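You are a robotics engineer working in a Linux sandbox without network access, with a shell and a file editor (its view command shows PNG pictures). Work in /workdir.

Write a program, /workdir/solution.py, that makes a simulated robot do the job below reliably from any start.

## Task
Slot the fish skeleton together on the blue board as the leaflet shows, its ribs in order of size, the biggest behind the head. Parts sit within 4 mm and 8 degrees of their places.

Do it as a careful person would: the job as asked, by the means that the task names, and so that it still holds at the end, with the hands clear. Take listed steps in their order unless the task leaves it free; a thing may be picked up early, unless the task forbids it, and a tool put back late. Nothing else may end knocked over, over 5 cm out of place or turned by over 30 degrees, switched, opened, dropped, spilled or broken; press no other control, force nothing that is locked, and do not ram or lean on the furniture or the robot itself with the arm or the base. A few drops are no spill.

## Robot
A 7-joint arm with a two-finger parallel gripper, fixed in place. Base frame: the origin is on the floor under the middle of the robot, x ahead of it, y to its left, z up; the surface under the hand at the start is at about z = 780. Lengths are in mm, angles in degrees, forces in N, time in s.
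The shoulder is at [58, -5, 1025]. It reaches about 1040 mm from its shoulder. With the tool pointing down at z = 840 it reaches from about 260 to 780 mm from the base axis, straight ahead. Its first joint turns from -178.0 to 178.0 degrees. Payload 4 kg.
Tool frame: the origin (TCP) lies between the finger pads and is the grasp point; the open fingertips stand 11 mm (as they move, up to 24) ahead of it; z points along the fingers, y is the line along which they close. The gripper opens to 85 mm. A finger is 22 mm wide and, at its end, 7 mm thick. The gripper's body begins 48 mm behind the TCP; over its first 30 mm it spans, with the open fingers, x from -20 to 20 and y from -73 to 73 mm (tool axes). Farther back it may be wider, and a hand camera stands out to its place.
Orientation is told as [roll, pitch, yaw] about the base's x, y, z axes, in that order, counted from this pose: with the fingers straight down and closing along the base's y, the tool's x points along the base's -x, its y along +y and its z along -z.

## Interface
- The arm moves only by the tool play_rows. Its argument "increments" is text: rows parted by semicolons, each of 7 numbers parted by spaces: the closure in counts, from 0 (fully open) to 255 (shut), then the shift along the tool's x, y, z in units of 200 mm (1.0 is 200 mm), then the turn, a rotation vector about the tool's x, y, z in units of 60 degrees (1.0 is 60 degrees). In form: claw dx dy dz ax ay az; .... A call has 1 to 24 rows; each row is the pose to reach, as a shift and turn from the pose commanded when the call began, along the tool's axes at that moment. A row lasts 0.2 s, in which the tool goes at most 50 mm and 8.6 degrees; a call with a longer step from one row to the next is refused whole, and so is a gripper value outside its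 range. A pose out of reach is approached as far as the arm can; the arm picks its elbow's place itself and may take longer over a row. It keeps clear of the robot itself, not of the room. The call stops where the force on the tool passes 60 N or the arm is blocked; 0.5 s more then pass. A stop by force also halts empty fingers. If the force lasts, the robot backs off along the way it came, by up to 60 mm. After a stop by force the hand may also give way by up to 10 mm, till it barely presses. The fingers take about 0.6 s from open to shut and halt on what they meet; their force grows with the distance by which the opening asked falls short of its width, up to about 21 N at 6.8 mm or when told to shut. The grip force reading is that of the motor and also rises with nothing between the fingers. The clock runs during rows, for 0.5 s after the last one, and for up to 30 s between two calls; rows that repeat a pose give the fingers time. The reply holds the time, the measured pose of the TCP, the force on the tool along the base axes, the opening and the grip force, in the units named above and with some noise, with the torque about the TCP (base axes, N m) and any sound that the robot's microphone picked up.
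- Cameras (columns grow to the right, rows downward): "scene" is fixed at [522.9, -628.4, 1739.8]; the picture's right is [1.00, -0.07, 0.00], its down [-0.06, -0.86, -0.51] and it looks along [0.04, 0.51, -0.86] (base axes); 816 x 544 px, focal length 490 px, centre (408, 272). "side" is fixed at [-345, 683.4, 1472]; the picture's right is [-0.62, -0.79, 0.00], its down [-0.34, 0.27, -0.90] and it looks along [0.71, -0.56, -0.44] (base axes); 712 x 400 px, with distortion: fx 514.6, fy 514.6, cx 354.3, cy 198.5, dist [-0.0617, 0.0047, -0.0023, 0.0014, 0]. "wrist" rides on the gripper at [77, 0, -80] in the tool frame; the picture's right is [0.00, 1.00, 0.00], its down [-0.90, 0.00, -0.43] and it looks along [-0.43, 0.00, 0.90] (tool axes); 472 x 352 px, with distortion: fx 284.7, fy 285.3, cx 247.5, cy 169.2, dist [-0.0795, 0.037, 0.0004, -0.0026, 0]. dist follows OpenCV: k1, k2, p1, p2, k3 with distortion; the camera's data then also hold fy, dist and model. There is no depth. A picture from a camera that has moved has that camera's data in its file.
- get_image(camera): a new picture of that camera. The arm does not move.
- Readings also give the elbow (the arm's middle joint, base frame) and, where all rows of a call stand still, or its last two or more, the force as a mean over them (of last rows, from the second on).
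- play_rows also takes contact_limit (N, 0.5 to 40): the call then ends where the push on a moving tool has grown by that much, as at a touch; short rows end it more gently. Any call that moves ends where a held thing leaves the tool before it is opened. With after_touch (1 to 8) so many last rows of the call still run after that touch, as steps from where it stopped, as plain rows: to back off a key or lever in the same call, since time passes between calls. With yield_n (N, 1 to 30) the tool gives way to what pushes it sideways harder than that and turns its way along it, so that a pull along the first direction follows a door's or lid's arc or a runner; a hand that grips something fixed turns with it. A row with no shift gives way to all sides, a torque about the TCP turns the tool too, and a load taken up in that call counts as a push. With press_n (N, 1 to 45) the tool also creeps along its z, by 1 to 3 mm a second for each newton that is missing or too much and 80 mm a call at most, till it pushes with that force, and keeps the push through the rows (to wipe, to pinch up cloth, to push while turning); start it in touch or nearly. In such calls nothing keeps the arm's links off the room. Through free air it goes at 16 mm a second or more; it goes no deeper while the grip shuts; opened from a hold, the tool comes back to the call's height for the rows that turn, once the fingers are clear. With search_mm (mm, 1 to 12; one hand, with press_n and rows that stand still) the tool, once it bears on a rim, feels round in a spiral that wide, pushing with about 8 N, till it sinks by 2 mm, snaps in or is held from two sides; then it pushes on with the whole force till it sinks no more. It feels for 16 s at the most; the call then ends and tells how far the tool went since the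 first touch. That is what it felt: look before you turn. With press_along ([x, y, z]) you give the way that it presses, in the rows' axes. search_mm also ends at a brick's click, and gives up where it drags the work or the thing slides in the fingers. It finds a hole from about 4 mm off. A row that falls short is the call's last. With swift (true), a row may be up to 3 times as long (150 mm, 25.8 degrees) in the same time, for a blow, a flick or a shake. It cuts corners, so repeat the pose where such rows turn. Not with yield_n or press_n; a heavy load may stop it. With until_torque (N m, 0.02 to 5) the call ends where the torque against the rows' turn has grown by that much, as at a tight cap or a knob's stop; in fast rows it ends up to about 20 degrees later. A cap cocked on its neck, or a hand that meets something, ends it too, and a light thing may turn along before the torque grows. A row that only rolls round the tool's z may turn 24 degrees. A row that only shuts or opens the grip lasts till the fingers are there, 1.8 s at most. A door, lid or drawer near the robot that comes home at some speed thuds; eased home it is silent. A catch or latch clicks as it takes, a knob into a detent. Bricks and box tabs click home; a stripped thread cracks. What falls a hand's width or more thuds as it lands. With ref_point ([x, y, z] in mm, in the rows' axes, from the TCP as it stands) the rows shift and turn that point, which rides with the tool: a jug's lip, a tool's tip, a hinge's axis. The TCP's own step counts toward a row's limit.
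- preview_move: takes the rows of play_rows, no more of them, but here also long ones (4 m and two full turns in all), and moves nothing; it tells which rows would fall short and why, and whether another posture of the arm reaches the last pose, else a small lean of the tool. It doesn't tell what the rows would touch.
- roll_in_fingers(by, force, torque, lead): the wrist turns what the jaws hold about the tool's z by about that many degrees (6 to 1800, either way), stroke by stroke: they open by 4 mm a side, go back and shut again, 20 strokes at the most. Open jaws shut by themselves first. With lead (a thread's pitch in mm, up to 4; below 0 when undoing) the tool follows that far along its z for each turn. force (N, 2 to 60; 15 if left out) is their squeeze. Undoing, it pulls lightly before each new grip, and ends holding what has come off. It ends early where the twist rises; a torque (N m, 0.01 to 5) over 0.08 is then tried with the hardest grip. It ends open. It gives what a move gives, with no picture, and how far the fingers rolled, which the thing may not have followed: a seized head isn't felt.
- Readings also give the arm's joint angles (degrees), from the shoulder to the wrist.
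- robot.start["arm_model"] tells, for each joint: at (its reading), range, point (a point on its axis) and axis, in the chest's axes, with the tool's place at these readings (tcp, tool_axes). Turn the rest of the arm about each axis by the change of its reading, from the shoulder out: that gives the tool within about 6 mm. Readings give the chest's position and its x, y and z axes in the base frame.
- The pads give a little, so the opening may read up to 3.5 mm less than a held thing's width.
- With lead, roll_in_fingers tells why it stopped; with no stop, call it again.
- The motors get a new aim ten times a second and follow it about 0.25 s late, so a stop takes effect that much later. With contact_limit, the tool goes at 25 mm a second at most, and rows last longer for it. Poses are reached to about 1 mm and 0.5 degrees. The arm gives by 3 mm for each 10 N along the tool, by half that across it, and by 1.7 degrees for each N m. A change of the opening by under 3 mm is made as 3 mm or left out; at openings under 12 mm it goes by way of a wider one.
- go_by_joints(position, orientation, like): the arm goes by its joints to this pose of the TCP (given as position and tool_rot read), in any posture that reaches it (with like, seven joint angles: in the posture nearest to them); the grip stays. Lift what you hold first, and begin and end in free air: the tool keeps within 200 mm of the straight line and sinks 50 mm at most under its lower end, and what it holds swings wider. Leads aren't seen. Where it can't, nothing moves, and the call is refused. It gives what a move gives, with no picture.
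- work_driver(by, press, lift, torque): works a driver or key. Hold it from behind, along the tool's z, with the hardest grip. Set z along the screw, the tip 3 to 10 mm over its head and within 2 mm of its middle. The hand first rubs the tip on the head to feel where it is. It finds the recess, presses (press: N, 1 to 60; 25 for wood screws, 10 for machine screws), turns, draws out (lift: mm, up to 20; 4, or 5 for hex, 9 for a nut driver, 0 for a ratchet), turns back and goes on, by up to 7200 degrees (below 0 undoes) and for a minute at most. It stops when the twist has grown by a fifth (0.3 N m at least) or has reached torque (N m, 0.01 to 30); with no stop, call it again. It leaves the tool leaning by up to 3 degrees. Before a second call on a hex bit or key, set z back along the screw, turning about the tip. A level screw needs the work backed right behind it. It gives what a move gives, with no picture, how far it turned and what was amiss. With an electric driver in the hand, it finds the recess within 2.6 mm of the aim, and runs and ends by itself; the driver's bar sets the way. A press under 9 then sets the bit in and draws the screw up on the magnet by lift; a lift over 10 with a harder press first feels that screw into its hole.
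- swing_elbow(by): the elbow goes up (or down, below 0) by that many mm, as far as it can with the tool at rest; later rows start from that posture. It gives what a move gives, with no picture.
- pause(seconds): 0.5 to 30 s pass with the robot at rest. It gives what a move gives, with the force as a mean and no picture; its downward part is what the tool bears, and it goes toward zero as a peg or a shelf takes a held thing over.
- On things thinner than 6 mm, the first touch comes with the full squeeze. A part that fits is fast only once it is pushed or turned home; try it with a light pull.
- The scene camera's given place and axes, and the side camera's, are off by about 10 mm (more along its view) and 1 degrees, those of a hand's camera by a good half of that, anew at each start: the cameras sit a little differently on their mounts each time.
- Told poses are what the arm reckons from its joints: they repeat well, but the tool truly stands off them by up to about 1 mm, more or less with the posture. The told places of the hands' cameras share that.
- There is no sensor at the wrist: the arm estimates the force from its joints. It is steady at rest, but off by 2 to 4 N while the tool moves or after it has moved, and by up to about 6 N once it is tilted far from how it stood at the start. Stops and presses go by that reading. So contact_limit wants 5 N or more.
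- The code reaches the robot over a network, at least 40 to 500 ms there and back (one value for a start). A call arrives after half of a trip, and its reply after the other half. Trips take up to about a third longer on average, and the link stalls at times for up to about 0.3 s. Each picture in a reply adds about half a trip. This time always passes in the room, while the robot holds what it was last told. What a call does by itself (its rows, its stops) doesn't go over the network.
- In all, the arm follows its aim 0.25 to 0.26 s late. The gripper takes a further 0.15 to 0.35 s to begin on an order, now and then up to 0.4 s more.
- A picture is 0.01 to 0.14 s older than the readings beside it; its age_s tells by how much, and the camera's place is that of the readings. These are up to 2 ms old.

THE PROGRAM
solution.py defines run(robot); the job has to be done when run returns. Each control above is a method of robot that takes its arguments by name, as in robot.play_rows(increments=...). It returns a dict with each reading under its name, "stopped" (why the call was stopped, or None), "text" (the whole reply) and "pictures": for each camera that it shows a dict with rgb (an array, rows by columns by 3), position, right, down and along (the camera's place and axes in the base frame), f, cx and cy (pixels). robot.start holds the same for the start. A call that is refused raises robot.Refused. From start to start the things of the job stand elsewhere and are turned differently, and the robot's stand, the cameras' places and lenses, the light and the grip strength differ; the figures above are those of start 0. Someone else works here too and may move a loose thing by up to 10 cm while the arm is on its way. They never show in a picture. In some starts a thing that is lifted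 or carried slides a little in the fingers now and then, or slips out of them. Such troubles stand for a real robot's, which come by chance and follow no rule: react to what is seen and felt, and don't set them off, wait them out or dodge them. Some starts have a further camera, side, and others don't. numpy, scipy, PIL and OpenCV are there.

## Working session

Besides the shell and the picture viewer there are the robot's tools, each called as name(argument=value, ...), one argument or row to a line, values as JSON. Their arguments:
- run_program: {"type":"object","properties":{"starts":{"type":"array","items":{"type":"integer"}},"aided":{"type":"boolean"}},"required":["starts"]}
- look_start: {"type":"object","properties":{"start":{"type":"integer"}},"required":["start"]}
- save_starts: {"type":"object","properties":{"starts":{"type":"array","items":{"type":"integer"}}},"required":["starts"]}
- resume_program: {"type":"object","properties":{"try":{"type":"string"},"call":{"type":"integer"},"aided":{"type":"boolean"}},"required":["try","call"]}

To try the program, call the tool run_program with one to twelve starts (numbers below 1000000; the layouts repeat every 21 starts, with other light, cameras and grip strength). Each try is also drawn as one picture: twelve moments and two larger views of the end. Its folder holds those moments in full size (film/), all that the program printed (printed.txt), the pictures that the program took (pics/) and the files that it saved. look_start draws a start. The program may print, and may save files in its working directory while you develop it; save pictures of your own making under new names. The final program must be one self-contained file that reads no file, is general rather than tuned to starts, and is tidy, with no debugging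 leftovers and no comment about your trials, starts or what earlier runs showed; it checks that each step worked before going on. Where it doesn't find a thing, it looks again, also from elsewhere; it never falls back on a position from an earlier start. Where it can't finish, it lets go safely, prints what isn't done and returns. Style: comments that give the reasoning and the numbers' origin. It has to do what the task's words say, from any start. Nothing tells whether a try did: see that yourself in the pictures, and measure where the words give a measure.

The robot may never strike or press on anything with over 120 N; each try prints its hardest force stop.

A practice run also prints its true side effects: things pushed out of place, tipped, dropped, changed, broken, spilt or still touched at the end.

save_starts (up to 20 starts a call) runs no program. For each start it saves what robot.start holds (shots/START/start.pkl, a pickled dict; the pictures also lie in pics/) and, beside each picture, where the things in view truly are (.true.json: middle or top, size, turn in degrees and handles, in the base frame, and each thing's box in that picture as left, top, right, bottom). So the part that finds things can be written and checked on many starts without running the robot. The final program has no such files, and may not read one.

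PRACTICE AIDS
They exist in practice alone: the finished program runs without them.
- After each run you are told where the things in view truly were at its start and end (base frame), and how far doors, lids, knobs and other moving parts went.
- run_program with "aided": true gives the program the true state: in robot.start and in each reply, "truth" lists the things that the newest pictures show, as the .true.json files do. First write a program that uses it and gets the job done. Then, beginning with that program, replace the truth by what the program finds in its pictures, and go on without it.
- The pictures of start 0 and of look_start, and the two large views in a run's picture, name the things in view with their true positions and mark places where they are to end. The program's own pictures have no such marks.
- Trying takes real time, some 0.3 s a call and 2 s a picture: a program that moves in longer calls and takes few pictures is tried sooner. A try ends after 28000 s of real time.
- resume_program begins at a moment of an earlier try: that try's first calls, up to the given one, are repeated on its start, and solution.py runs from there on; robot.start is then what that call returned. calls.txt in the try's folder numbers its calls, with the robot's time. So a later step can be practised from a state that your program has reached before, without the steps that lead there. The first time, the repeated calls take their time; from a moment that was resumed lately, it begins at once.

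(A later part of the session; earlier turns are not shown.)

```bash
cd /workdir; cat src/40_arm.py src/50_find.py
```

```text
# ---------------------------------------------------------------- the arm

DOWN = pose(turn=(180, 0, 0))       # fingers down, camera on the far side: joint 7 is at 0
TOOL_AT_ZERO = np.diag([-1.0, 1.0, -1.0])
CAMERA = pose((77, 0, -80), (0, -25.5, 0))      # its place and line of sight, from the description
TIP = 24.0                          # the nearly shut fingertips stand this far ahead of the TCP
PAD = 11.0                          # half the width of a finger
FULLY_OPEN = 85.0
SIXTH_LIMIT, SEVENTH_LIMIT = 108.0, 160.0       # joints 6 and 7 end at 117 and 175 degrees


class Trouble(Exception):
    """A step didn't go as planned; the text says what was seen or felt."""


class Slipped(Trouble):
    """The held part has left the fingers."""


class Moved(Exception):
    """A base has been found somewhere else, so the step has to be planned anew."""


def tip_at(opening):
    """How far the fingertips stand ahead of the TCP; they come forward as they shut."""
    return TIP - 13 * (opening / FULLY_OPEN) ** 2.5


@lru_cache(maxsize=None)
def hand_plates(opening):
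    """Pads, linkages, gripper base with its cable box, camera and wrist module, from pictures."""
    inner, tip = opening / 2, tip_at(opening)
    across = pose(turn=np.full(3, 120 / np.sqrt(3)))    # outlines in the tool's y-z plane
    pad = [(inner, tip), (inner + 7, tip), (inner + 12.5, tip - 6), (inner + 12.5, tip - 38),
           (inner, tip - 38)]
    linkage = [(inner, tip - 38), (inner + 12.5, tip - 38), (inner + 30, tip - 45),
               (inner + 35, tip - 52), (61 + 0.28 * inner, -66 - 0.4 * inner), (36, -100), (0, -100),
               (0, -48)]
    blocks = ((box(-8, -191, 92, 216), 76), (box(68, -100, 60, 36), 30), (box(40, -150, 80, 36), 100))
    return ([Plate([[(side * y, z) for y, z in ring]], thick, OTHER, OTHER, across)
             for ring, thick in ((pad, 2 * PAD), (linkage, 36)) for side in (1, -1)]
            + [Plate([ring], thick, OTHER, OTHER, pose(turn=(90, 0, 0))) for ring, thick in blocks])


def hand_bodies(tool, opening):
    return [(plate, tool) for plate in hand_plates(round(2 * opening) / 2)]


def heading_and_lean(tool):
    """Splits an orientation into a turn about the vertical and a lean about a level axis."""
    axis = np.cross([0, 0, -1.0], tool[:3, 2])
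    lean = axis / max(length(axis), 1e-9) * np.degrees(np.arctan2(length(axis), -tool[2, 2]))
    return yaw_of(pose(turn=-lean) @ tool), lean


def tool_pose(position, heading, lean=(0, 0, 0)):
    return pose(position, lean) @ flat(yaw=heading) @ DOWN


class Arm:
    """Moves to poses in the base frame and keeps the newest readings."""

    def __init__(self, robot):
        self.robot = robot
        model = robot.start["arm_model"]
        joints = np.array(model["point"]) + robot.start["chest position"]
        tcp = np.array(model["tcp"]) + robot.start["chest position"]
        self.shoulder = np.r_[joints[0, :2], joints[1, 2]]
        self.hand_length = length(joints[5] - tcp)
        self.upper, self.fore = length(joints[3] - joints[1]), length(joints[5] - joints[3])
        # 4 mm short of the stretched arm, where the elbow still bends by 12 degrees.
        self.span = self.upper + self.fore - 4
        self.claw, self.holding = 0, False
        self._read(robot.start, known=False)

    def _read(self, reply, known):
        """Keeps a reply, and the estimate of the commanded pose from which rows count.

        Each move lands about 0.5 mm off at random, so the commanded pose is carried along and
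        only drawn towards the readings; after a stop it is taken from them anew.
        """
        self.reply, self.width = reply, reply["width"]
        self.tool = pose(reply["position"])
        self.tool[:3, :3] = Rotation.from_euler("xyz", reply["tool_rot"], degrees=True).as_matrix() @ TOOL_AT_ZERO
        error = inverse(self.aim) @ self.tool if known else None
        if not known or length(error[:3, 3]) > 6:
            self.aim, self.readings = self.tool, 1
        else:
            self.readings = min(self.readings + 1, 8)
            self.aim = self.aim @ pose(error[:3, 3] / self.readings, turn_of(error) / self.readings)
        return reply

    def call(self, control, **arguments):
        try:
            return control(**arguments)
        except self.robot.Refused as refusal:
            raise Trouble("the robot refused a move: %s" % refusal) from None

    def azimuth(self, position):
        return np.degrees(np.arctan2(position[1] - self.shoulder[1], position[0] - self.shoulder[0]))

    def outward_lean(self, position, angle):
        return apply(flat(yaw=self.azimuth(position)), (0, -angle, 0))

    def overreach(self, tool):
        """How far the wrist would lie beyond the arm's span."""
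        return length(apply(tool, (0, 0, -self.hand_length)) - self.shoulder) - self.span

    def wrist_joints(self, tool):
        """How far joints 5, 6 and 7 are from their middles at a pose, with the elbow on top."""
        line = apply(tool, (0, 0, -self.hand_length)) - self.shoulder
        left, reach = np.array([-line[1], line[0], 0]) / length(line[:2]), length(line)
        bend = np.arccos(np.clip((self.fore ** 2 + reach ** 2 - self.upper ** 2) / (2 * self.fore * reach), -1, 1))
        forearm = line * np.cos(bend) + np.cross(left, line) * np.sin(bend)
        hinge = np.cross(forearm, tool[:3, 2])
        return angle_between(hinge, left), angle_between(forearm, tool[:3, 2]), angle_between(hinge, -tool[:3, 1])

    def strain(self, tool):
        """How far joint 7 is from its middle at a pose; infinite where the arm can't take it."""
        if not -0.6 * self.span < self.overreach(tool) < 0.1:       # the elbow bends by 135 degrees at most
            return np.inf
        fifth, sixth, seventh = self.wrist_joints(tool)
        # Under 15 degrees in joint 6 the wrist is nearly straight and its other joints race.
        return seventh if fifth < 150 and 15 < sixth < SIXTH_LIMIT and seventh < SEVENTH_LIMIT else np.inf

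    def within_reach(self, tool):
        """The pose, leaning outwards about the TCP just as far as the arm's span and joint 6 need."""
        position = tool[:3, 3].copy()
        for _ in range(40):
            # A degree brings the wrist 5.4 mm nearer at most.
            angle = max(self.overreach(tool) / 5.5, (self.wrist_joints(tool)[1] - SIXTH_LIMIT - 1) / 2)
            if angle < 0.01:
                break
            tool = turned_about(position, self.outward_lean(position, max(angle, 0.02))) @ tool
        return tool

    def rows_to(self, start, goal, step):
        """Poses along the straight line, turning the way that keeps joint 7 off its ends."""
        (h0, lean0), (h1, lean1) = heading_and_lean(start), heading_and_lean(goal)
        p0, p1 = start[:3, 3], goal[:3, 3]
        h0 = self.azimuth(p0) + wrap(h0 - self.azimuth(p0))
        h1 = self.azimuth(p1) + wrap(h1 - self.azimuth(p1))
        count = int(max(length(p1 - p0) / step, np.hypot(h1 - h0, length(lean1 - lean0)) / 6)) + 1
        while True:
            rows = [self.within_reach(tool_pose(p0 + u * (p1 - p0), h0 + u * (h1 - h0),
                                                lean0 + u * (lean1 - lean0)))
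                    for u in np.linspace(0, 1, count + 1)]
            if count > 200 or all(length(turn_of(inverse(a) @ b)) < 7.5 for a, b in zip(rows, rows[1:])):
                return rows[1:]
            count += count // 3 + 1

    def play(self, rows, **options):
        """Runs poses as rows; tells whether all of them ran."""
        for first in range(0, len(rows), 24):
            steps = [inverse(self.aim) @ row for row in rows[first:first + 24]]
            text = "; ".join("%d " % self.claw + " ".join(
                "%.6f" % v for v in np.r_[s[:3, 3] / 200, turn_of(s) / 60]) for s in steps)
            reply = self.call(self.robot.play_rows, increments=text, **options)
            self.aim = self.aim @ steps[-1]
            ran = not reply["stopped"] and "out of reach" not in reply["text"]
            self._read(reply, known=ran and "press_n" not in options)
            if self.holding and ("left the tool" in (reply["stopped"] or "") or self.width < PLY / 2):
                raise Slipped("it slipped out of the fingers")
            if not ran:
                return False
        return True

    def move(self, *goals, step=40.0, opening=None):
        """Goes through the goals in free air and comes to rest at the last."""
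        if opening is not None:
            self.claw = self.claw_for(opening)
        rows = [self.aim]
        for goal in goals:
            rows += self.rows_to(rows[-1], goal, step)
        # One more row lets the arm, which follows 0.25 s late, stand before a picture.
        if not self.play(rows[1:] + rows[-1:]):
            raise Trouble("the arm stopped on its way: %s" % (self.reply["stopped"] or "out of reach"))

    def feel(self, goal, step, limit):
        """Creeps to the goal; tells whether it got there without a touch of `limit` N."""
        return self.play(self.rows_to(self.aim, goal, step), contact_limit=limit)

    @staticmethod
    def claw_for(opening):
        """Counts for an opening: 220 gives 11.2 mm, and each count less 0.345 mm more."""
        return 255 if opening == 0 else int(np.clip(round(220 - (opening - 11.2) / 0.345), 0, 255))

    def grip(self, opening):
        self.claw, self.holding = self.claw_for(opening), False
        self.play([self.aim] * 2)
        self.holding = opening == 0 and self.width > PLY / 2

    def take_posture(self):
        """Brings the elbow on top and joint 7 to its middle, from where all the table is in reach."""
        self.play([self.aim @ pose((0, 0, -k * 30)) for k in (1, 2, 3)])
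        azimuth, height = self.azimuth(self.tool[:3, 3]), np.clip(self.tool[2, 3] - TABLE_Z, 370, 420)
        position = apply(flat(*self.shoulder[:2], yaw=azimuth), (480, 0, TABLE_Z + height))
        self._read(self.call(self.robot.go_by_joints, position=position.tolist(), like=[azimuth, 25, 0, 65, 0, 90, 0],
                             orientation=[0, 0, wrap(azimuth + 180)]), known=False)

    def is_flipped(self):
        """Whether the shoulder or the wrist has passed through its straight position."""
        angles = self.reply["joint angles"]
        return abs(angles[2]) > 90 or angles[5] < 0

    def raise_elbow(self):
        """The elbow sinks to the side over many moves, and the wrist's joints then come to their ends."""
        if abs(self.reply["joint angles"][2]) > 35:
            self._read(self.call(self.robot.swing_elbow, by=200), known=False)

    def looking_at(self, target, distance, heading, lean=(0, 0, 0)):
        """The pose from which the wrist camera has the target in its middle."""
        for _ in range(4):
            turned = tool_pose((0, 0, 0), heading, lean)
            tool = self.within_reach(pose(target - apply(turned @ CAMERA, (0, 0, distance))) @ turned)
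            heading, lean = heading_and_lean(tool)
        return tool


# ---------------------------------------------------------------- finding things

class Part:
    """A plywood part. `seat` is its pose on `base`.

    Without a base it is in the hand, and `seat` is its pose there, or it is lost, and `seat` is
    where it was last known to be.
    """

    def __init__(self, name, plate, base, seat):
        self.name, self.plate, self.base, self.seat = name, plate, None, seat
        self.put(base, seat)

    def put(self, base, seat):
        if self.base is not None:
            self.base.parts.remove(self)
        self.base, self.seat = base, seat
        if base is not None:
            base.parts.append(self)

    @property
    def place(self):
        return self.seat if self.base is None else self.base.place @ self.seat

    @property
    def middle(self):
        return apply(self.place, self.plate.middle)


class Base:
    """The board, the strip, a block or the table, with the parts that stand in it or lie on it."""

    def __init__(self, name, plate, slots=()):
        self.name, self.plate, self.slots = name, plate, slots
        self.place, self.parts = np.eye(4), []

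    def bodies(self, place=None):
        place = self.place if place is None else place
        return [(self.plate, place)] + [(part.plate, place @ part.seat) for part in self.parts]


def standing(x, y, yaw):
    return flat(x, y, -SLOT_DEPTH, yaw)


def new_block(count):
    """A block with its prop and seaweed. Its slots are those of the ribs, then the prop's."""
    slots = [standing(38 * (k - (count - 1) / 2), -32, 90) for k in range(count)] + [standing(-45, 50, 90)]
    block = Base("block of %d ribs" % count, block_plate(count), slots)
    Part("prop", PROP, block, slots[-1])
    Part("seaweed", WEED, block, standing(40, 50, 0))
    return block


def new_strip():
    strip = Base("strip", STRIP, [standing(x, 0, 0) for x in range(-160, 161, 80)])
    Part("backbone", SPINE, strip, standing(0, 0, 0))
    return strip


CELL = 5.0      # mm, of the map on which the table and the bases are searched
MAP_X, MAP_Y = np.arange(-300, 1100, CELL), np.arange(-1000, 1000, CELL)


def colour_map(views, height):
    """A function that gives, for each cell at that height, the share of views with some colours."""
    ground = np.stack(np.meshgrid(MAP_X, MAP_Y, [height], indexing="ij"), -1).reshape(-1, 3)
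    seen = np.array([view.colours_at(ground) for view in views]).reshape(-1, len(MAP_X), len(MAP_Y))
    looks = np.maximum((seen != OTHER).sum(0), 1)
    return lambda *colours: (np.isin(seen, colours).sum(0) / looks).astype(np.float32)


def table_plate(views):
    """As much of the table as the views show: the hull of the largest grey patch."""
    grey = (colour_map(views, TABLE_Z)(TABLE) > 0.6).astype(np.uint8)
    patches = cv2.findContours(cv2.morphologyEx(grey, cv2.MORPH_OPEN, np.ones((7, 7))),
                               cv2.RETR_EXTERNAL, cv2.CHAIN_APPROX_SIMPLE)[0]
    j, i = cv2.convexHull(max(patches, key=cv2.contourArea))[:, 0].T
    return Plate([np.c_[MAP_X[i], MAP_Y[j]]], 2, TABLE, TABLE, flat(z=TABLE_Z - 1))


def rough_places(views, base, count):
    """Where a patch of the base's size and colour lies on the table, the likeliest first."""
    share = colour_map(views, BASE_Z)
    own = share(base.plate.face)
    inner = own + 0.7 * share(*{part.plate.face for part in base.parts} - {base.plate.face}, -1)
    inner += 0.7 * share(ORANGE) * (base.plate is not STRIP) * (base.plate.face == WOOD) - share(TABLE)
    outer = share(TABLE) - own
    half = base.plate.high[:2]
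    size = int(length(half) / CELL) + 5
    offsets = np.stack(np.meshgrid(*[np.arange(-size, size + 1) * CELL] * 2, [0], indexing="ij"), -1)[:, :, 0]
    best, best_yaw = np.full(own.shape, -np.inf), np.zeros(own.shape)
    for yaw in np.arange(0, 180, 2.5):
        beyond = (np.abs(apply(flat(yaw=-yaw), offsets)[..., :2]) - half).max(2)
        patch, border = (beyond < 0).astype(np.float32), ((beyond > 3) & (beyond < 18)).astype(np.float32)
        score = (cv2.filter2D(inner, -1, patch / patch.sum(), borderType=cv2.BORDER_CONSTANT)
                 + cv2.filter2D(outer, -1, 0.5 * border / border.sum(), borderType=cv2.BORDER_CONSTANT))
        best_yaw[score > best], best = yaw, np.maximum(best, score)
    places = []
    while len(places) < count and best.max() > 0.7:     # a clear view of the base scores 1.3 to 1.5
        i, j = np.unravel_index(best.argmax(), best.shape)
        places.append(flat(MAP_X[i], MAP_Y[j], BASE_Z, best_yaw[i, j]))
        best[np.hypot(*np.meshgrid(MAP_X - MAP_X[i], MAP_Y - MAP_Y[j], indexing="ij")) < 120] = -np.inf
    return places


def slot_centres(view, board):
    """The board's slots as dark spots in its blue: (point on the board, pixel) for each in sight."""
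    blue = (view.colours == BLUE).astype(np.uint8)
    if blue.sum() < 500:
        return []
    level = view.rgb[..., 2].astype(np.float32)
    top = ((blue > 0) & (level > 0.68 * np.median(level[blue > 0]))).astype(np.uint8)
    count, labels, stats, centres = cv2.connectedComponentsWithStats(1 - top)
    holes = np.array([centres[k] for k in range(1, count) if 25 < stats[k, cv2.CC_STAT_AREA] < 3000
                      and view.within(stats[k, :2], 1) and view.within(stats[k, :2] + stats[k, 2:4], 1)])
    pairs = []
    if len(holes):
        eye, rays = view.camera[:3, 3], view.rays(holes)
        on_board = apply(inverse(board), eye + rays * ((BASE_Z - eye[2]) / rays[:, 2:]))
        for slot in BOARD_SLOTS:
            away = length(on_board - slot)
            if away.min() < 40:     # the slots are 98 mm apart or more
                pairs.append((slot, holes[away.argmin()]))
    return pairs


def calibrate(views, board):
    """The wrist camera's true place on its mount and the board's pose, from views of the board.

    Turning the hand tells the two apart. Returns them and the share of the edges that fit.
    """
    # The mount is off by about 6 mm and 0.6 degrees; the table's height is good to 0.5 mm.
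    doubt = np.array([8, 8, 8, 1, 1, 1, 50, 50, 0.3, 20])

    def unpack(v):
        return pose(v[:3], v[3:6]), board @ flat(*v[6:10])

    pairs = [(view, slot, pixel) for view in views for slot, pixel in slot_centres(view, board)]
    if len(pairs) < 1.5 * len(views):
        return np.eye(4), board, 0.0

    def slot_misses(v):
        mount, place = unpack(v)
        return np.r_[np.ravel([view.project(apply(place, slot), view.told @ mount) - pixel
                               for view, slot, pixel in pairs]), 0.5 * v / doubt]

    values = least_squares(slot_misses, np.zeros(10), loss="soft_l1").x
    # Each told pose has its own error, of about 0.3 mm and 0.05 degrees.
    values = np.r_[values, np.zeros(6 * len(views))]
    doubt = np.r_[doubt, np.tile([0.3, 0.3, 0.3, 0.05, 0.05, 0.05], len(views))]

    def cameras(v):
        return [view.told @ unpack(v)[0] @ pose(e[:3], e[3:]) for view, e in zip(views, v[10:].reshape(-1, 6))]

    for window in (2.0, 1.2):
        place = unpack(values)[1]
        for view, camera in zip(views, cameras(values)):
            view.camera = camera
        edges = Edges(views, [(BOARD, place)], reach=window)
        found, weight = edges.peaks()

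        def edge_misses(v):
            return edges.moved(unpack(v)[1] @ inverse(place), cameras(v)) - found

        values = least_squares(lambda v: np.r_[edge_misses(v) * np.sqrt(weight), 0.5 * v / doubt],
                               values, loss="soft_l1", f_scale=0.5, max_nfev=10).x
    fits = (np.abs(edge_misses(values)) < 0.7) & (weight > 0)
    counts = [np.bincount(edges.view_of, weights, len(views)) for weights in (fits, None)]
    return *unpack(values), np.min(counts[0] / np.maximum(counts[1], 1))


def rib_costs(views, block):
    """For each slot of a block and each rib size: how many pixels would speak against it."""
    corners = [(x, y, z) for x in (-90, 90) for y in (-62, -2) for z in (0, 130)]
    seen, fixed, depths, colours = [], [], [], []
    for view in views:
        pixels = view.pixels_around(apply(block.place, corners), 2)
        eye, rays = view.camera[:3, 3], view.rays(pixels)
        seen.append(view.colours[pixels[:, 1], pixels[:, 0]])
        fixed.append(cast(block.bodies() + view.hand, eye, rays))
        drawn = [[cast([(rib, block.place @ seat)], eye, rays) for rib in RIBS] for seat in block.slots[:-1]]
        depths.append(np.array([[d[0] for d in row] for row in drawn]))
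        colours.append(np.array([[d[2] for d in row] for row in drawn]))
    seen, depths, colours = np.concatenate(seen), np.concatenate(depths, 2), np.concatenate(colours, 2)
    fixed_depth, _, fixed_colour = (np.concatenate(part) for part in zip(*fixed))
    counts = (seen != OTHER) & (fixed_colour != OTHER)
    slots, pixels = np.arange(len(block.slots) - 1), np.arange(len(seen))

    def against(sizes):
        depth = np.vstack([fixed_depth, depths[slots, sizes]])
        drawn = np.vstack([fixed_colour, colours[slots, sizes]])[depth.argmin(0), pixels]
        return np.sum(counts & (drawn != seen))

    # Ribs hide each other, so each slot is tried in turn with the best guess for the others.
    sizes, costs = np.full(len(slots), len(RIBS) - 1), np.zeros((len(slots), len(RIBS)))
    for slot in np.tile(slots, 3):
        costs[slot] = [against(np.where(slots == slot, size, sizes)) for size in range(len(RIBS))]
        sizes[slot] = costs[slot].argmin()
    return costs - costs.min(1, keepdims=True)


class Clues:
    """What a view tells about a part of some colour whose place isn't known.

    A pixel counts 1 where it shows that colour and no known body accounts for it, and -1 where
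    it shows another colour. Every second pixel is enough.
    """

    def __init__(self, view, bodies, colour):
        self.view = view
        seen = view.colours[::2, ::2]
        pixels = 2 * np.indices(seen.shape).reshape(2, -1).T[:, ::-1]
        self.depth, which, drawn = (each.reshape(seen.shape) for each in cast(
            bodies + view.hand, view.camera[:3, 3], view.rays(pixels)))

        def near(mask):
            return cv2.dilate(mask.astype(np.uint8), np.ones((3, 3))) > 0

        # Bare wood may be the part's rim, and the colour of a known part may hide it.
        value = np.select([(seen == OTHER) | near(drawn == OTHER), (seen == colour) & ~near(drawn == colour),
                           (seen == WOOD) & ~near(drawn == WOOD), seen == colour], [0, 1, 0.5, 0.2], -1)
        on_base = np.isin(which, [k for k, (plate, _) in enumerate(bodies) if plate.thick > PLY])
        on_wood = on_base & (seen == WOOD) & (drawn == WOOD)
        if colour == WOOD and on_wood.any():
            # A prop on a block shows only by being paler: by 0.05 in this measure.
            red = cv2.GaussianBlur(view.tint[..., 0] - 0.7 * view.tint[..., 1], (0, 0), 1.5)[::2, ::2]
            value[on_wood] = np.clip((np.median(red[on_wood]) - red[on_wood]) / 0.025 - 1, -1, 1)
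        self.sharp, self.soft = (cv2.GaussianBlur(value, (0, 0), px) for px in (0.7, 2.5))

    def at(self, points, soft=False):
        """The clues at points of the base frame; 0 where they are out of sight."""
        camera = self.view.camera
        pixels = self.view.project(points)
        seen = self.view.within(pixels, 1)
        column, row = np.moveaxis(np.round(pixels * seen[..., None] / 2).astype(int), -1, 0)
        seen &= (points - camera[:3, 3]) @ camera[:3, 2] < self.depth[row, column] + 3
        return (self.soft if soft else self.sharp)[row, column] * seen


def likely_spots(clues, aim, table):
    """The middles of the lumps of space over the table on which the views agree, largest first."""
    space = np.moveaxis(np.mgrid[-300:301:6, -300:301:6, 3:180:6], 0, -1) + [aim[0], aim[1], TABLE_Z]
    over_table = table.inside(space[:, :, 0].reshape(-1, 3)).reshape(space.shape[:2] + (1,))
    votes = np.array([each.at(space) for each in clues])
    lumps, _ = label((votes.sum(0) > 1.4) & (votes.min(0) > -0.5) & over_table, np.ones((3, 3, 3)))
    sizes = np.bincount(lumps.ravel())[1:]
    return [space[lumps == k + 1].mean(0) for k in np.argsort(-sizes)[:3] if sizes[k] >= 10]


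def likely_places(clues, plate, spot, guess):
    """Poses near a spot in which the plate covers the clues and nothing around it does.

    Many random turns are tried, and the best of them are improved by ever smaller random steps.
    """
    spacing = np.sqrt(np.prod((plate.high - plate.low)[:2]) / 200)
    points, outside = plate.grid(spacing, 2 * spacing)
    inner, ring = outside == 0, (outside > 0.25 * spacing) & (outside < 1.3 * spacing)
    points, inner = points[inner | ring] - plate.middle, inner[inner | ring]

    def scores(turns, middles, soft):
        at = points @ turns.transpose(0, 2, 1) + middles[:, None]
        total = -np.maximum(TABLE_Z - at[:, inner, 2].min(1), 0) / 10
        for each in clues:
            way = middles - each.view.camera[:3, 3]
            facing = np.abs((way * turns[:, :, 1]).sum(1)) / length(way)
            value = each.at(at, soft)
            total += (0.3 + 0.7 * facing) * (value[:, inner].mean(1) + 0.4)
            total -= facing * (0.4 + 0.7 * np.maximum(value[:, ~inner], 0).mean(1))
        return total

    random = np.random.default_rng(0)
    turns = Rotation.from_quat(random.normal(size=(1500, 4))).as_matrix()
    best = np.argsort(-scores(turns, np.tile(spot, (len(turns), 1)), True))[:24]
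    turns = np.vstack([turns[best], [guess[:3, :3]]])
    middles = np.vstack([np.tile(spot, (len(best), 1)), apply(guess, plate.middle)])
    each = np.arange(len(turns))
    for size in np.geomspace(1, 0.06, 16):
        steps = random.normal(size=(len(turns), 18, 6)) * size * [6, 6, 6, 0.2, 0.2, 0.2]
        steps[:, :2] = 0
        steps[:, 1, 4] = np.pi      # end for end, which a rib's outline hardly shows
        new_turns = np.repeat(turns, 18, 0) @ Rotation.from_rotvec(steps[..., 3:].reshape(-1, 3)).as_matrix()
        new_middles = (middles[:, None] + steps[..., :3]).reshape(-1, 3)
        score = scores(new_turns, new_middles, size > 0.45)
        best = 18 * each + score.reshape(-1, 18).argmax(1)
        turns, middles = new_turns[best], new_middles[best]
    places = []
    for k in np.argsort(-score[best]):
        place = pose(middles[k] - turns[k] @ plate.middle, Rotation.from_matrix(turns[k]).as_rotvec(degrees=True))
        if len(places) < 4 and all(max(offset(plate, place, other)) > 6 for other in places):
            places.append(place)
    return places


def offset(plate, place, other):
    """By how many mm and degrees two poses of a part differ; but for the backbone, both faces are alike."""
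    flips = (0,) if plate is SPINE else (0, 180)
    return (length(apply(place, plate.middle) - apply(other, plate.middle)),
            min(length(turn_of(inverse(place) @ other @ flat(yaw=flip))) for flip in flips))



def levelled(plate, place):
    """The pose turned about the part's middle so that its faces are level."""
    normal = place[:3, 1] * (1 if place[2, 1] > 0 else -1)
    axis = np.cross(normal, UP)
    return turned_about(apply(place, plate.middle), axis / max(length(axis), 1e-9) * angle_between(normal, UP)) @ place
```

```bash
cd /workdir; cat src/55_scene.py
```

```text
# ---------------------------------------------------------------- what is where

GOOD_FIT = 0.5      # true poses fit with 0.63 and more, false ones with 0.36 and less


class Scene:
    """Knows where the bases and the parts are, and looks with the wrist camera to keep it so."""

    def __init__(self, robot, arm):
        self.robot, self.arm = robot, arm
        self.mount, self.held = np.eye(4), None
        self.board, self.table = Base("board", BOARD), Base("table", None)
        self.strip, self.blocks = new_strip(), [new_block(5), new_block(4)]
        self.bases = [self.board, self.strip, *self.blocks]
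        self.parts = [part for base in self.bases for part in base.parts]

    @property
    def lost(self):
        return [part for part in self.parts if part.base is None and part is not self.held]

    def standing_parts(self, but=None):
        return [part for part in self.parts if part.base is not None and part is not but]

    def bodies(self, but=()):
        return [(thing.plate, thing.place) for thing in self.bases + self.standing_parts() if thing not in but]

    def final_seats(self, part):
        """Where the leaflet puts the part on the board, and how deep it slides in there."""
        spine = flat(z=FORK_Z - SLOT_DEPTH - NOTCH_Z)
        if part.plate is SPINE:
            return [spine], PROP.high[1] - FORK_Z + 24      # its belly hangs 24 mm under the notches' tops
        if part.plate in RIBS:
            half = part.plate.high[1] / 2
            seats, depth = [spine @ flat(RIB_X[RIBS.index(part.plate)], 0, SPINE_Z - half, 90)], half + BAR
        else:
            slots, yaw = (BOARD_SLOTS[:2], 90) if part.plate is PROP else (BOARD_SLOTS[2:], 0)
            seats, depth = [standing(x, y, yaw) for x, y, _ in slots], SLOT_DEPTH
        return [seat @ flat(yaw=flip) for seat in seats for flip in (0, 180)], depth

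    def is_placed(self, part):
        return part.base is self.board and any(np.allclose(part.seat, seat) for seat in self.final_seats(part)[0])

    # Moving over the things and taking pictures

    def top(self):
        """The height of the highest part; before they are known, that of the tallest rib in its block."""
        return max([BASE_Z - SLOT_DEPTH + RIBS[0].high[1]]
                   + [apply(part.place, part.plate.border)[:, 2].max() for part in self.standing_parts()])

    def lowest(self, tools, opening=0):
        """The lowest height that the hand, or what it holds, has in any of the poses."""
        points = [plate.border for plate, _ in hand_bodies(None, opening)]
        if self.held is not None:
            points.append(apply(self.held.seat, self.held.plate.border))
        return min(apply(tool, np.vstack(points))[:, 2].min() for tool in tools)

    def rise(self, margin=20):
        """Goes straight up till the hand and what it holds are over all things."""
        arm = self.arm
        arm.move(raised(arm.aim, max(self.top() + margin - self.lowest([arm.aim], arm.width), 0)))

    def go(self, goal, opening=None, stay_up=False):
        """Rises till all is 20 mm below, crosses over and comes down to the goal."""
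        arm = self.arm
        if arm.is_flipped():
            # A move by the joints sinks by up to 50 mm and swings what is held.
            self.rise(90 if self.held is None else 170)
            arm.take_posture()
        height = floor = self.top() + 20
        for _ in range(3):
            ends = [not_below(end, height) for end in (arm.aim, goal)]
            height += max(floor - self.lowest([arm.within_reach(ends[0])] + arm.rows_to(*ends, 80)), 0)
        ends = [not_below(end, height) for end in (arm.aim, goal)]
        arm.move(*ends, *([] if stay_up else [goal]), opening=opening)
        arm.raise_elbow()

    def snap(self):
        view = View(self.robot.get_image(camera="wrist")["pictures"]["wrist"], self.mount)
        view.hand = hand_bodies(self.arm.tool, self.arm.width)[:4]
        if self.held is not None:
            view.hand.append((self.held.plate, self.arm.tool @ self.held.seat))
        return view

    def viewpoint(self, target, distance, turn=0.0, lean=0.0, slant=0.0):
        """A pose over all things that looks at the target.

        The hand is turned from the arm's direction, leans along that, and slants the camera's way.
        """
        arm = self.arm
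        heading = arm.azimuth(target) + turn
        leaning = arm.outward_lean(target, lean) + apply(flat(yaw=heading), (0, slant, 0))
        for further in range(0, 500, 10):
            tool = arm.looking_at(target, distance + further, heading, leaning)
            if self.lowest([tool], arm.width) > self.top() + 6:
                break
        return tool

    def look(self, *where, **how):
        self.go(self.viewpoint(*where, **how))
        return self.snap()

    def look_around(self, target, distance):
        """Pictures of the target from both sides, from behind, from above and from the front."""
        views = []
        for turn, lean, slant in ((-100, 0, 20), (0, 0, 0), (0, 25, 0), (0, 58, 0), (100, 0, 20)):
            for share in (1, 0):
                tool = self.viewpoint(target, distance, turn, lean * (1 + share) / 2, slant * share)
                if np.isfinite(self.arm.strain(tool)):
                    self.go(tool)
                    views.append(self.snap())
                    break
        return views

    def facing(self, base):
        """The hand's turn at which the base's length runs across the picture."""
        return wrap(2 * (yaw_of(base.place) + 90 - self.arm.azimuth(base.place[:3, 3]))) / 2

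    def whole_view(self, base, turn=0.0):
        """A picture of all of the base, slanting so that the faces of its parts show."""
        distance, lean = (400, 48) if base is self.strip else (350, 0) if base is self.board else (280, 0)
        return self.look(base.place[:3, 3] + [0, 0, 30], distance, self.facing(base) + turn, lean)

    # The bases

    def track(self, base, view, doubt, place, others, axes=(0, 1, 5), bare=False):
        """The base's pose in a view, given one that is good to `doubt` mm, and how well it fits."""
        bodies = base.bodies(place)
        # Props and seaweeds lean in the board's slots, and from close by that would mislead.
        loose = [PROP, WEED, SPINE, *RIBS] if bare else [PROP, WEED] if base is self.board else []
        hiding = others + [body for body in bodies if body[0] in loose]
        bodies = [body for body in bodies if body[0] not in loose]
        reach = 1.5 + doubt * view.focal[0] / max(view.camera[2, 3] - BASE_Z, 100)
        doubts = [doubt if axis < 3 else np.degrees(doubt / base.plate.high[0]) / 2 for axis in axes]
        motion, quality = fit([view], bodies, hiding, place, axes, doubts, reach)
        if doubt > 10 and quality < 0.8:        # from so far off, the first fit may stop short
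            return self.track(base, view, 3, motion @ place, others, axes, bare)
        return motion @ place, quality

    def follow(self, base, view, doubt=10, bare=False):
        """Corrects the base's pose from a view; tells whether it lies about where it lay."""
        # Looking along the board or the strip, the camera doesn't see how far along them it is.
        lengthwise = base not in self.blocks and abs(base.place[:3, 0] @ view.camera[:3, 0]) < 0.5
        place, quality = self.track(base, view, doubt, base.place, self.bodies([base, *base.parts]),
                                    (1, 5) if lengthwise else (0, 1, 5), bare)
        note("follow", base.name, (inverse(base.place) @ place)[:2, 3], wrap(yaw_of(place) - yaw_of(base.place)), quality)
        if quality >= GOOD_FIT:
            base.place = place
        return quality >= GOOD_FIT

    def find_again(self, base):
        """Looks at the base, and for it from further up and from either side if it has been moved."""
        old, views = base.place, []
        for side in (None, 0, 20, -20):
            if side is not None:
                views.append(self.look(apply(flat(yaw=side), old[:3, 3]), 500, lean=20))
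                rough = min(rough_places(views, base, 3), key=lambda m: length(m[:2, 3] - old[:2, 3]), default=old)
                if length(rough[:2, 3] - old[:2, 3]) > 180:
                    continue
                base.place = rough @ flat(yaw=180 * (abs(wrap(yaw_of(rough) - yaw_of(old))) > 90))
            view = self.whole_view(base)
            # Its parts may have fallen out, so its own edges are tried as well.
            if self.follow(base, view, 20) or self.follow(base, view, 20, bare=True):
                return view
            base.place = old
        raise Trouble("the %s isn't to be seen" % base.name)

    def survey(self):
        """Sweeps the table until all four bases have been seen; returns the blocks' rough places."""
        views = []
        for azimuth in (0, 36, -36, -72, 72):
            views.append(self.look(apply(flat(*self.arm.shoulder[:2], yaw=azimuth), (580, 0, BASE_Z)), 500, lean=20))
            if len(views) >= 3:
                boards = rough_places(views, self.board, 1)
                strips = rough_places(views, self.strip, 1)
                blocks = rough_places(views, self.blocks[0], 2)
                if len(boards + strips + blocks) == 4:
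                    self.board.place, self.strip.place = boards[0], strips[0]
                    self.table.plate = table_plate(views)
                    return blocks
        raise Trouble("the board, the strip and two blocks weren't all found")

    def calibrate(self):
        facing = self.facing(self.board)
        views = [self.look(apply(self.board.place, (x, 0, 0)), distance, facing + turn, lean)
                 for x, distance, turn, lean in ((-140, 260, -120, 0), (140, 260, -120, 0), (140, 250, 0, 0),
                                                 (0, 340, 0, 22), (-140, 250, 0, 0), (-140, 260, 120, 0),
                                                 (140, 260, 120, 0))]
        mount, place, quality = calibrate(views, self.board.place)
        note("calibrated", mount[:3, 3], turn_of(mount), place[:3, 3], yaw_of(place), quality)
        if quality < 0.6:
            raise Trouble("the board's edges didn't fit in all views")
        self.mount, self.board.place = mount, place

    def identify(self, candidates, place, view):
        """Which of the candidates lies at a rough place, and which way round."""
        tries = [(*self.track(base, view, 22, place @ flat(yaw=flip), []), base)
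                 for base in candidates for flip in (0, 180)]
        note("identify", [(t[2].name, round(t[1], 2)) for t in tries])
        place, quality, base = max(tries, key=lambda t: t[1])
        if quality < 0.55:      # the wrong block, or the wrong way round, fits with up to 0.53
            raise Trouble("the %s didn't fit where it was seen" % base.name)
        base.place = place
        return base

    def read_ribs(self, places):
        """Tells the blocks apart and finds which rib stands in which slot."""
        left, costs, seats = list(self.blocks), [], []
        for place in places:
            view = self.look(place[:3, 3] + [0, 0, 30], 300, lean=12)
            block = self.identify(left, place, view)
            left.remove(block)
            row = apply(block.place, (0, -32, 50))
            views = [view] + [self.look(row, 270, self.facing(block) + turn) for turn in (-45, 45)]
            place, quality = self.track(block, views[-1], 2, block.place, [])
            note("block again", quality)
            if quality < 0.4:
                raise Trouble("the %s was moved while its ribs were measured" % block.name)
            block.place = place
            costs.append(rib_costs(views, block))
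            seats += [(block, seat) for seat in block.slots[:-1]]
        costs = np.vstack(costs)
        note('rib margins', np.sort(costs, 1)[:, 1])
        for size, slot in zip(*linear_sum_assignment(costs.T)):
            self.parts.append(Part("rib %d" % (size + 1), RIBS[size], *seats[slot]))

    def explore(self):
        """Finds everything, and puts the parts into the leaflet's order."""
        places = self.survey()
        self.calibrate()
        self.identify([self.strip], self.strip.place, self.whole_view(self.strip))
        self.read_ribs(places)
        # The board is the same both ways round; take the way in which the backbone lies ready.
        if abs(wrap(yaw_of(self.board.place) - yaw_of(self.strip.place))) > 90:
            self.board.place = self.board.place @ flat(yaw=180)
        self.parts.sort(key=lambda part: ([PROP, WEED, SPINE, *RIBS].index(part.plate),
                                          apply(inverse(self.board.place), part.middle)[0]))

    # The parts

    def refine(self, part, place, views, reach, doubt=(3, 3, 3, 4, 4, 4)):
        """The part's pose near the given one as the views' edges have it, and how well it fits."""
        motion, quality = fit(views, [(part.plate, place)], self.bodies([part]), place @ pose(part.plate.middle),
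                              (0, 2, 1, 3, 4, 5), doubt, reach)
        return motion @ place, quality

    def is_seen(self, part, views):
        """Whether the views show the part where it is thought to be."""
        place, quality = self.refine(part, part.place, views, 2, (1.5, 1, 1, 2, 2, 1.5))
        away, turned = offset(part.plate, place, part.place)
        note("seen", part.name, away, turned, quality)
        return quality >= GOOD_FIT and away < 2.5 and turned < 4

    def inspect(self, base, parts):
        """Looks at the base from several sides till the parts are seen in it; any that isn't is lost."""
        # From the tail's side first, where the newest rib stands in front.
        side = np.sign(wrap(yaw_of(base.place) - self.arm.azimuth(base.place[:3, 3]) - self.facing(base)))
        parts, views = list(parts), []
        for turn in (0, 25, -25) if base is self.strip else (45, -45, 80):
            view = self.whole_view(base, side * turn)
            views = views + [view] if self.follow(base, view) else [self.find_again(base)]
            parts = [part for part in parts if not self.is_seen(part, views)]
            if not parts:
                break
        for part in parts:
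            part.put(None, part.place)

    def review(self, spot):
        """Makes sure again of everything near a spot at which something has gone wrong."""
        def is_near(thing):
            return length(apply(thing.place, thing.plate.border)[:, :2] - spot[:2]).min() < 160

        for part in list(filter(is_near, self.table.parts)):
            part.put(None, part.place)
        for base in filter(is_near, self.bases):
            if base.parts:
                self.inspect(base, base.parts)
            else:
                self.find_again(base)
        self.seek()

    def floor(self, points):
        """The height of the table or of the base under each point."""
        over = [base.plate.inside(apply(inverse(base.place), points)) for base in self.bases]
        return np.where(np.any(over, 0), BASE_Z, TABLE_Z)

    def lying(self, plate, place):
        """The pose in which a part would lie flat right under the given one."""
        middle = apply(place, plate.middle)
        return raised(levelled(plate, place), self.floor([middle])[0] + PLY / 2 - middle[2])

    def at_rest(self, part, place):
        """A pose from pictures, made to lie on what is under it; None if nothing bears it.

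        Pictures give heights to about 1.5 mm. Those on the leaflet seem to be parts in the air.
        """
        lying, border = self.lying(part.plate, place), apply(place, part.plate.border)
        if offset(part.plate, place, lying)[0] < 2.5 and np.ptp(border[:, 2]) < PLY + 4:
            return lying
        if border[:, 2].min() < TABLE_Z - 4:
            return None
        borne = ((border[:, 2] - self.floor(border)).min() < 4
                 or Obstacles(self.standing_parts(), self.bases).gap([(part.plate, place)], 4) < 4)
        return raised(place, max(TABLE_Z - border[:, 2].min(), 0)) if borne else None

    def settle(self, part, place):
        """Notes a part that has been found: in its seat if it is well within the job's 4 mm and 8 degrees."""
        for seat in self.final_seats(part)[0]:
            away, turned = offset(part.plate, place, self.board.place @ seat)
            if away < 3.2 and turned < 6.5:
                return part.put(self.board, seat)
        part.put(self.table, place)

    def seek(self):
        """Looks for the lost parts: where they were last, where they seem to be, then all over the table."""
        last, hints, tried = [(part, part.middle) for part in self.lost], [], []
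        wide = [apply(flat(*self.arm.shoulder[:2], yaw=azimuth), (580, 0, TABLE_Z)) for azimuth in range(-70, 71, 35)]
        wide.sort(key=lambda aim: min((length(aim - middle) for _, middle in last), default=0))
        while self.lost and len(tried) < 14:
            close = [aim for aim in [middle for part, middle in last if part.base is None] + hints
                     if all(length(aim - old) > 25 for old in tried)]
            if not close and not wide:
                break
            tried.append(close[0] if close else wide.pop(0))
            hints += self.pick_out(self.look_around(tried[-1], 320 if close else 480), tried[-1], bool(close))

    def fits(self, part, clues, spot):
        """The poses that a part may have at a spot, each with how well it fits."""
        views, places = [each.view for each in clues], likely_places(clues, part.plate, spot, part.place)
        # Colours give the tilt to about 30 degrees only, and most fallen parts lie flat.
        for place in places + [self.lying(part.plate, m) for m in places[:2] if abs(m[2, 1]) > 0.7]:
            place, quality = self.refine(part, place, views, 3)
            yield self.refine(part, place, views, 3) if 0.3 < quality < 0.8 else (place, quality)

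    def pick_out(self, views, aim, close):
        """Settles the lost parts that the views show well; returns spots that need a closer look."""
        spots = []
        for colour in sorted({part.plate.face for part in self.lost}) if len(views) > 1 else ():
            clues = [Clues(view, self.bodies(), colour) for view in views]
            for spot in likely_spots(clues, aim, self.table.plate):
                if close and length(spot[:2] - aim[:2]) < 130:
                    tries = [(*fitted, part) for part in self.lost if part.plate.face == colour
                             for fitted in self.fits(part, clues, spot)]
                    for place, quality, part in sorted(tries, key=lambda each: -each[1]):
                        resting = self.at_rest(part, place) if quality >= GOOD_FIT else None
                        note("FOUND" if resting is not None else "not found", part.name, spot, apply(place, part.plate.middle), place[:3, 2], place[:3, 1], quality, [t[1] for t in tries])
                        if resting is not None:
                            self.settle(part, resting)
                            return self.pick_out(views, aim, close)
                        if quality < GOOD_FIT:
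                            break
                # Further out there is only the leaflet.
                if length(spot[:2] - self.arm.shoulder[:2]) < 850:
                    spots.append(spot)
        return spots
```

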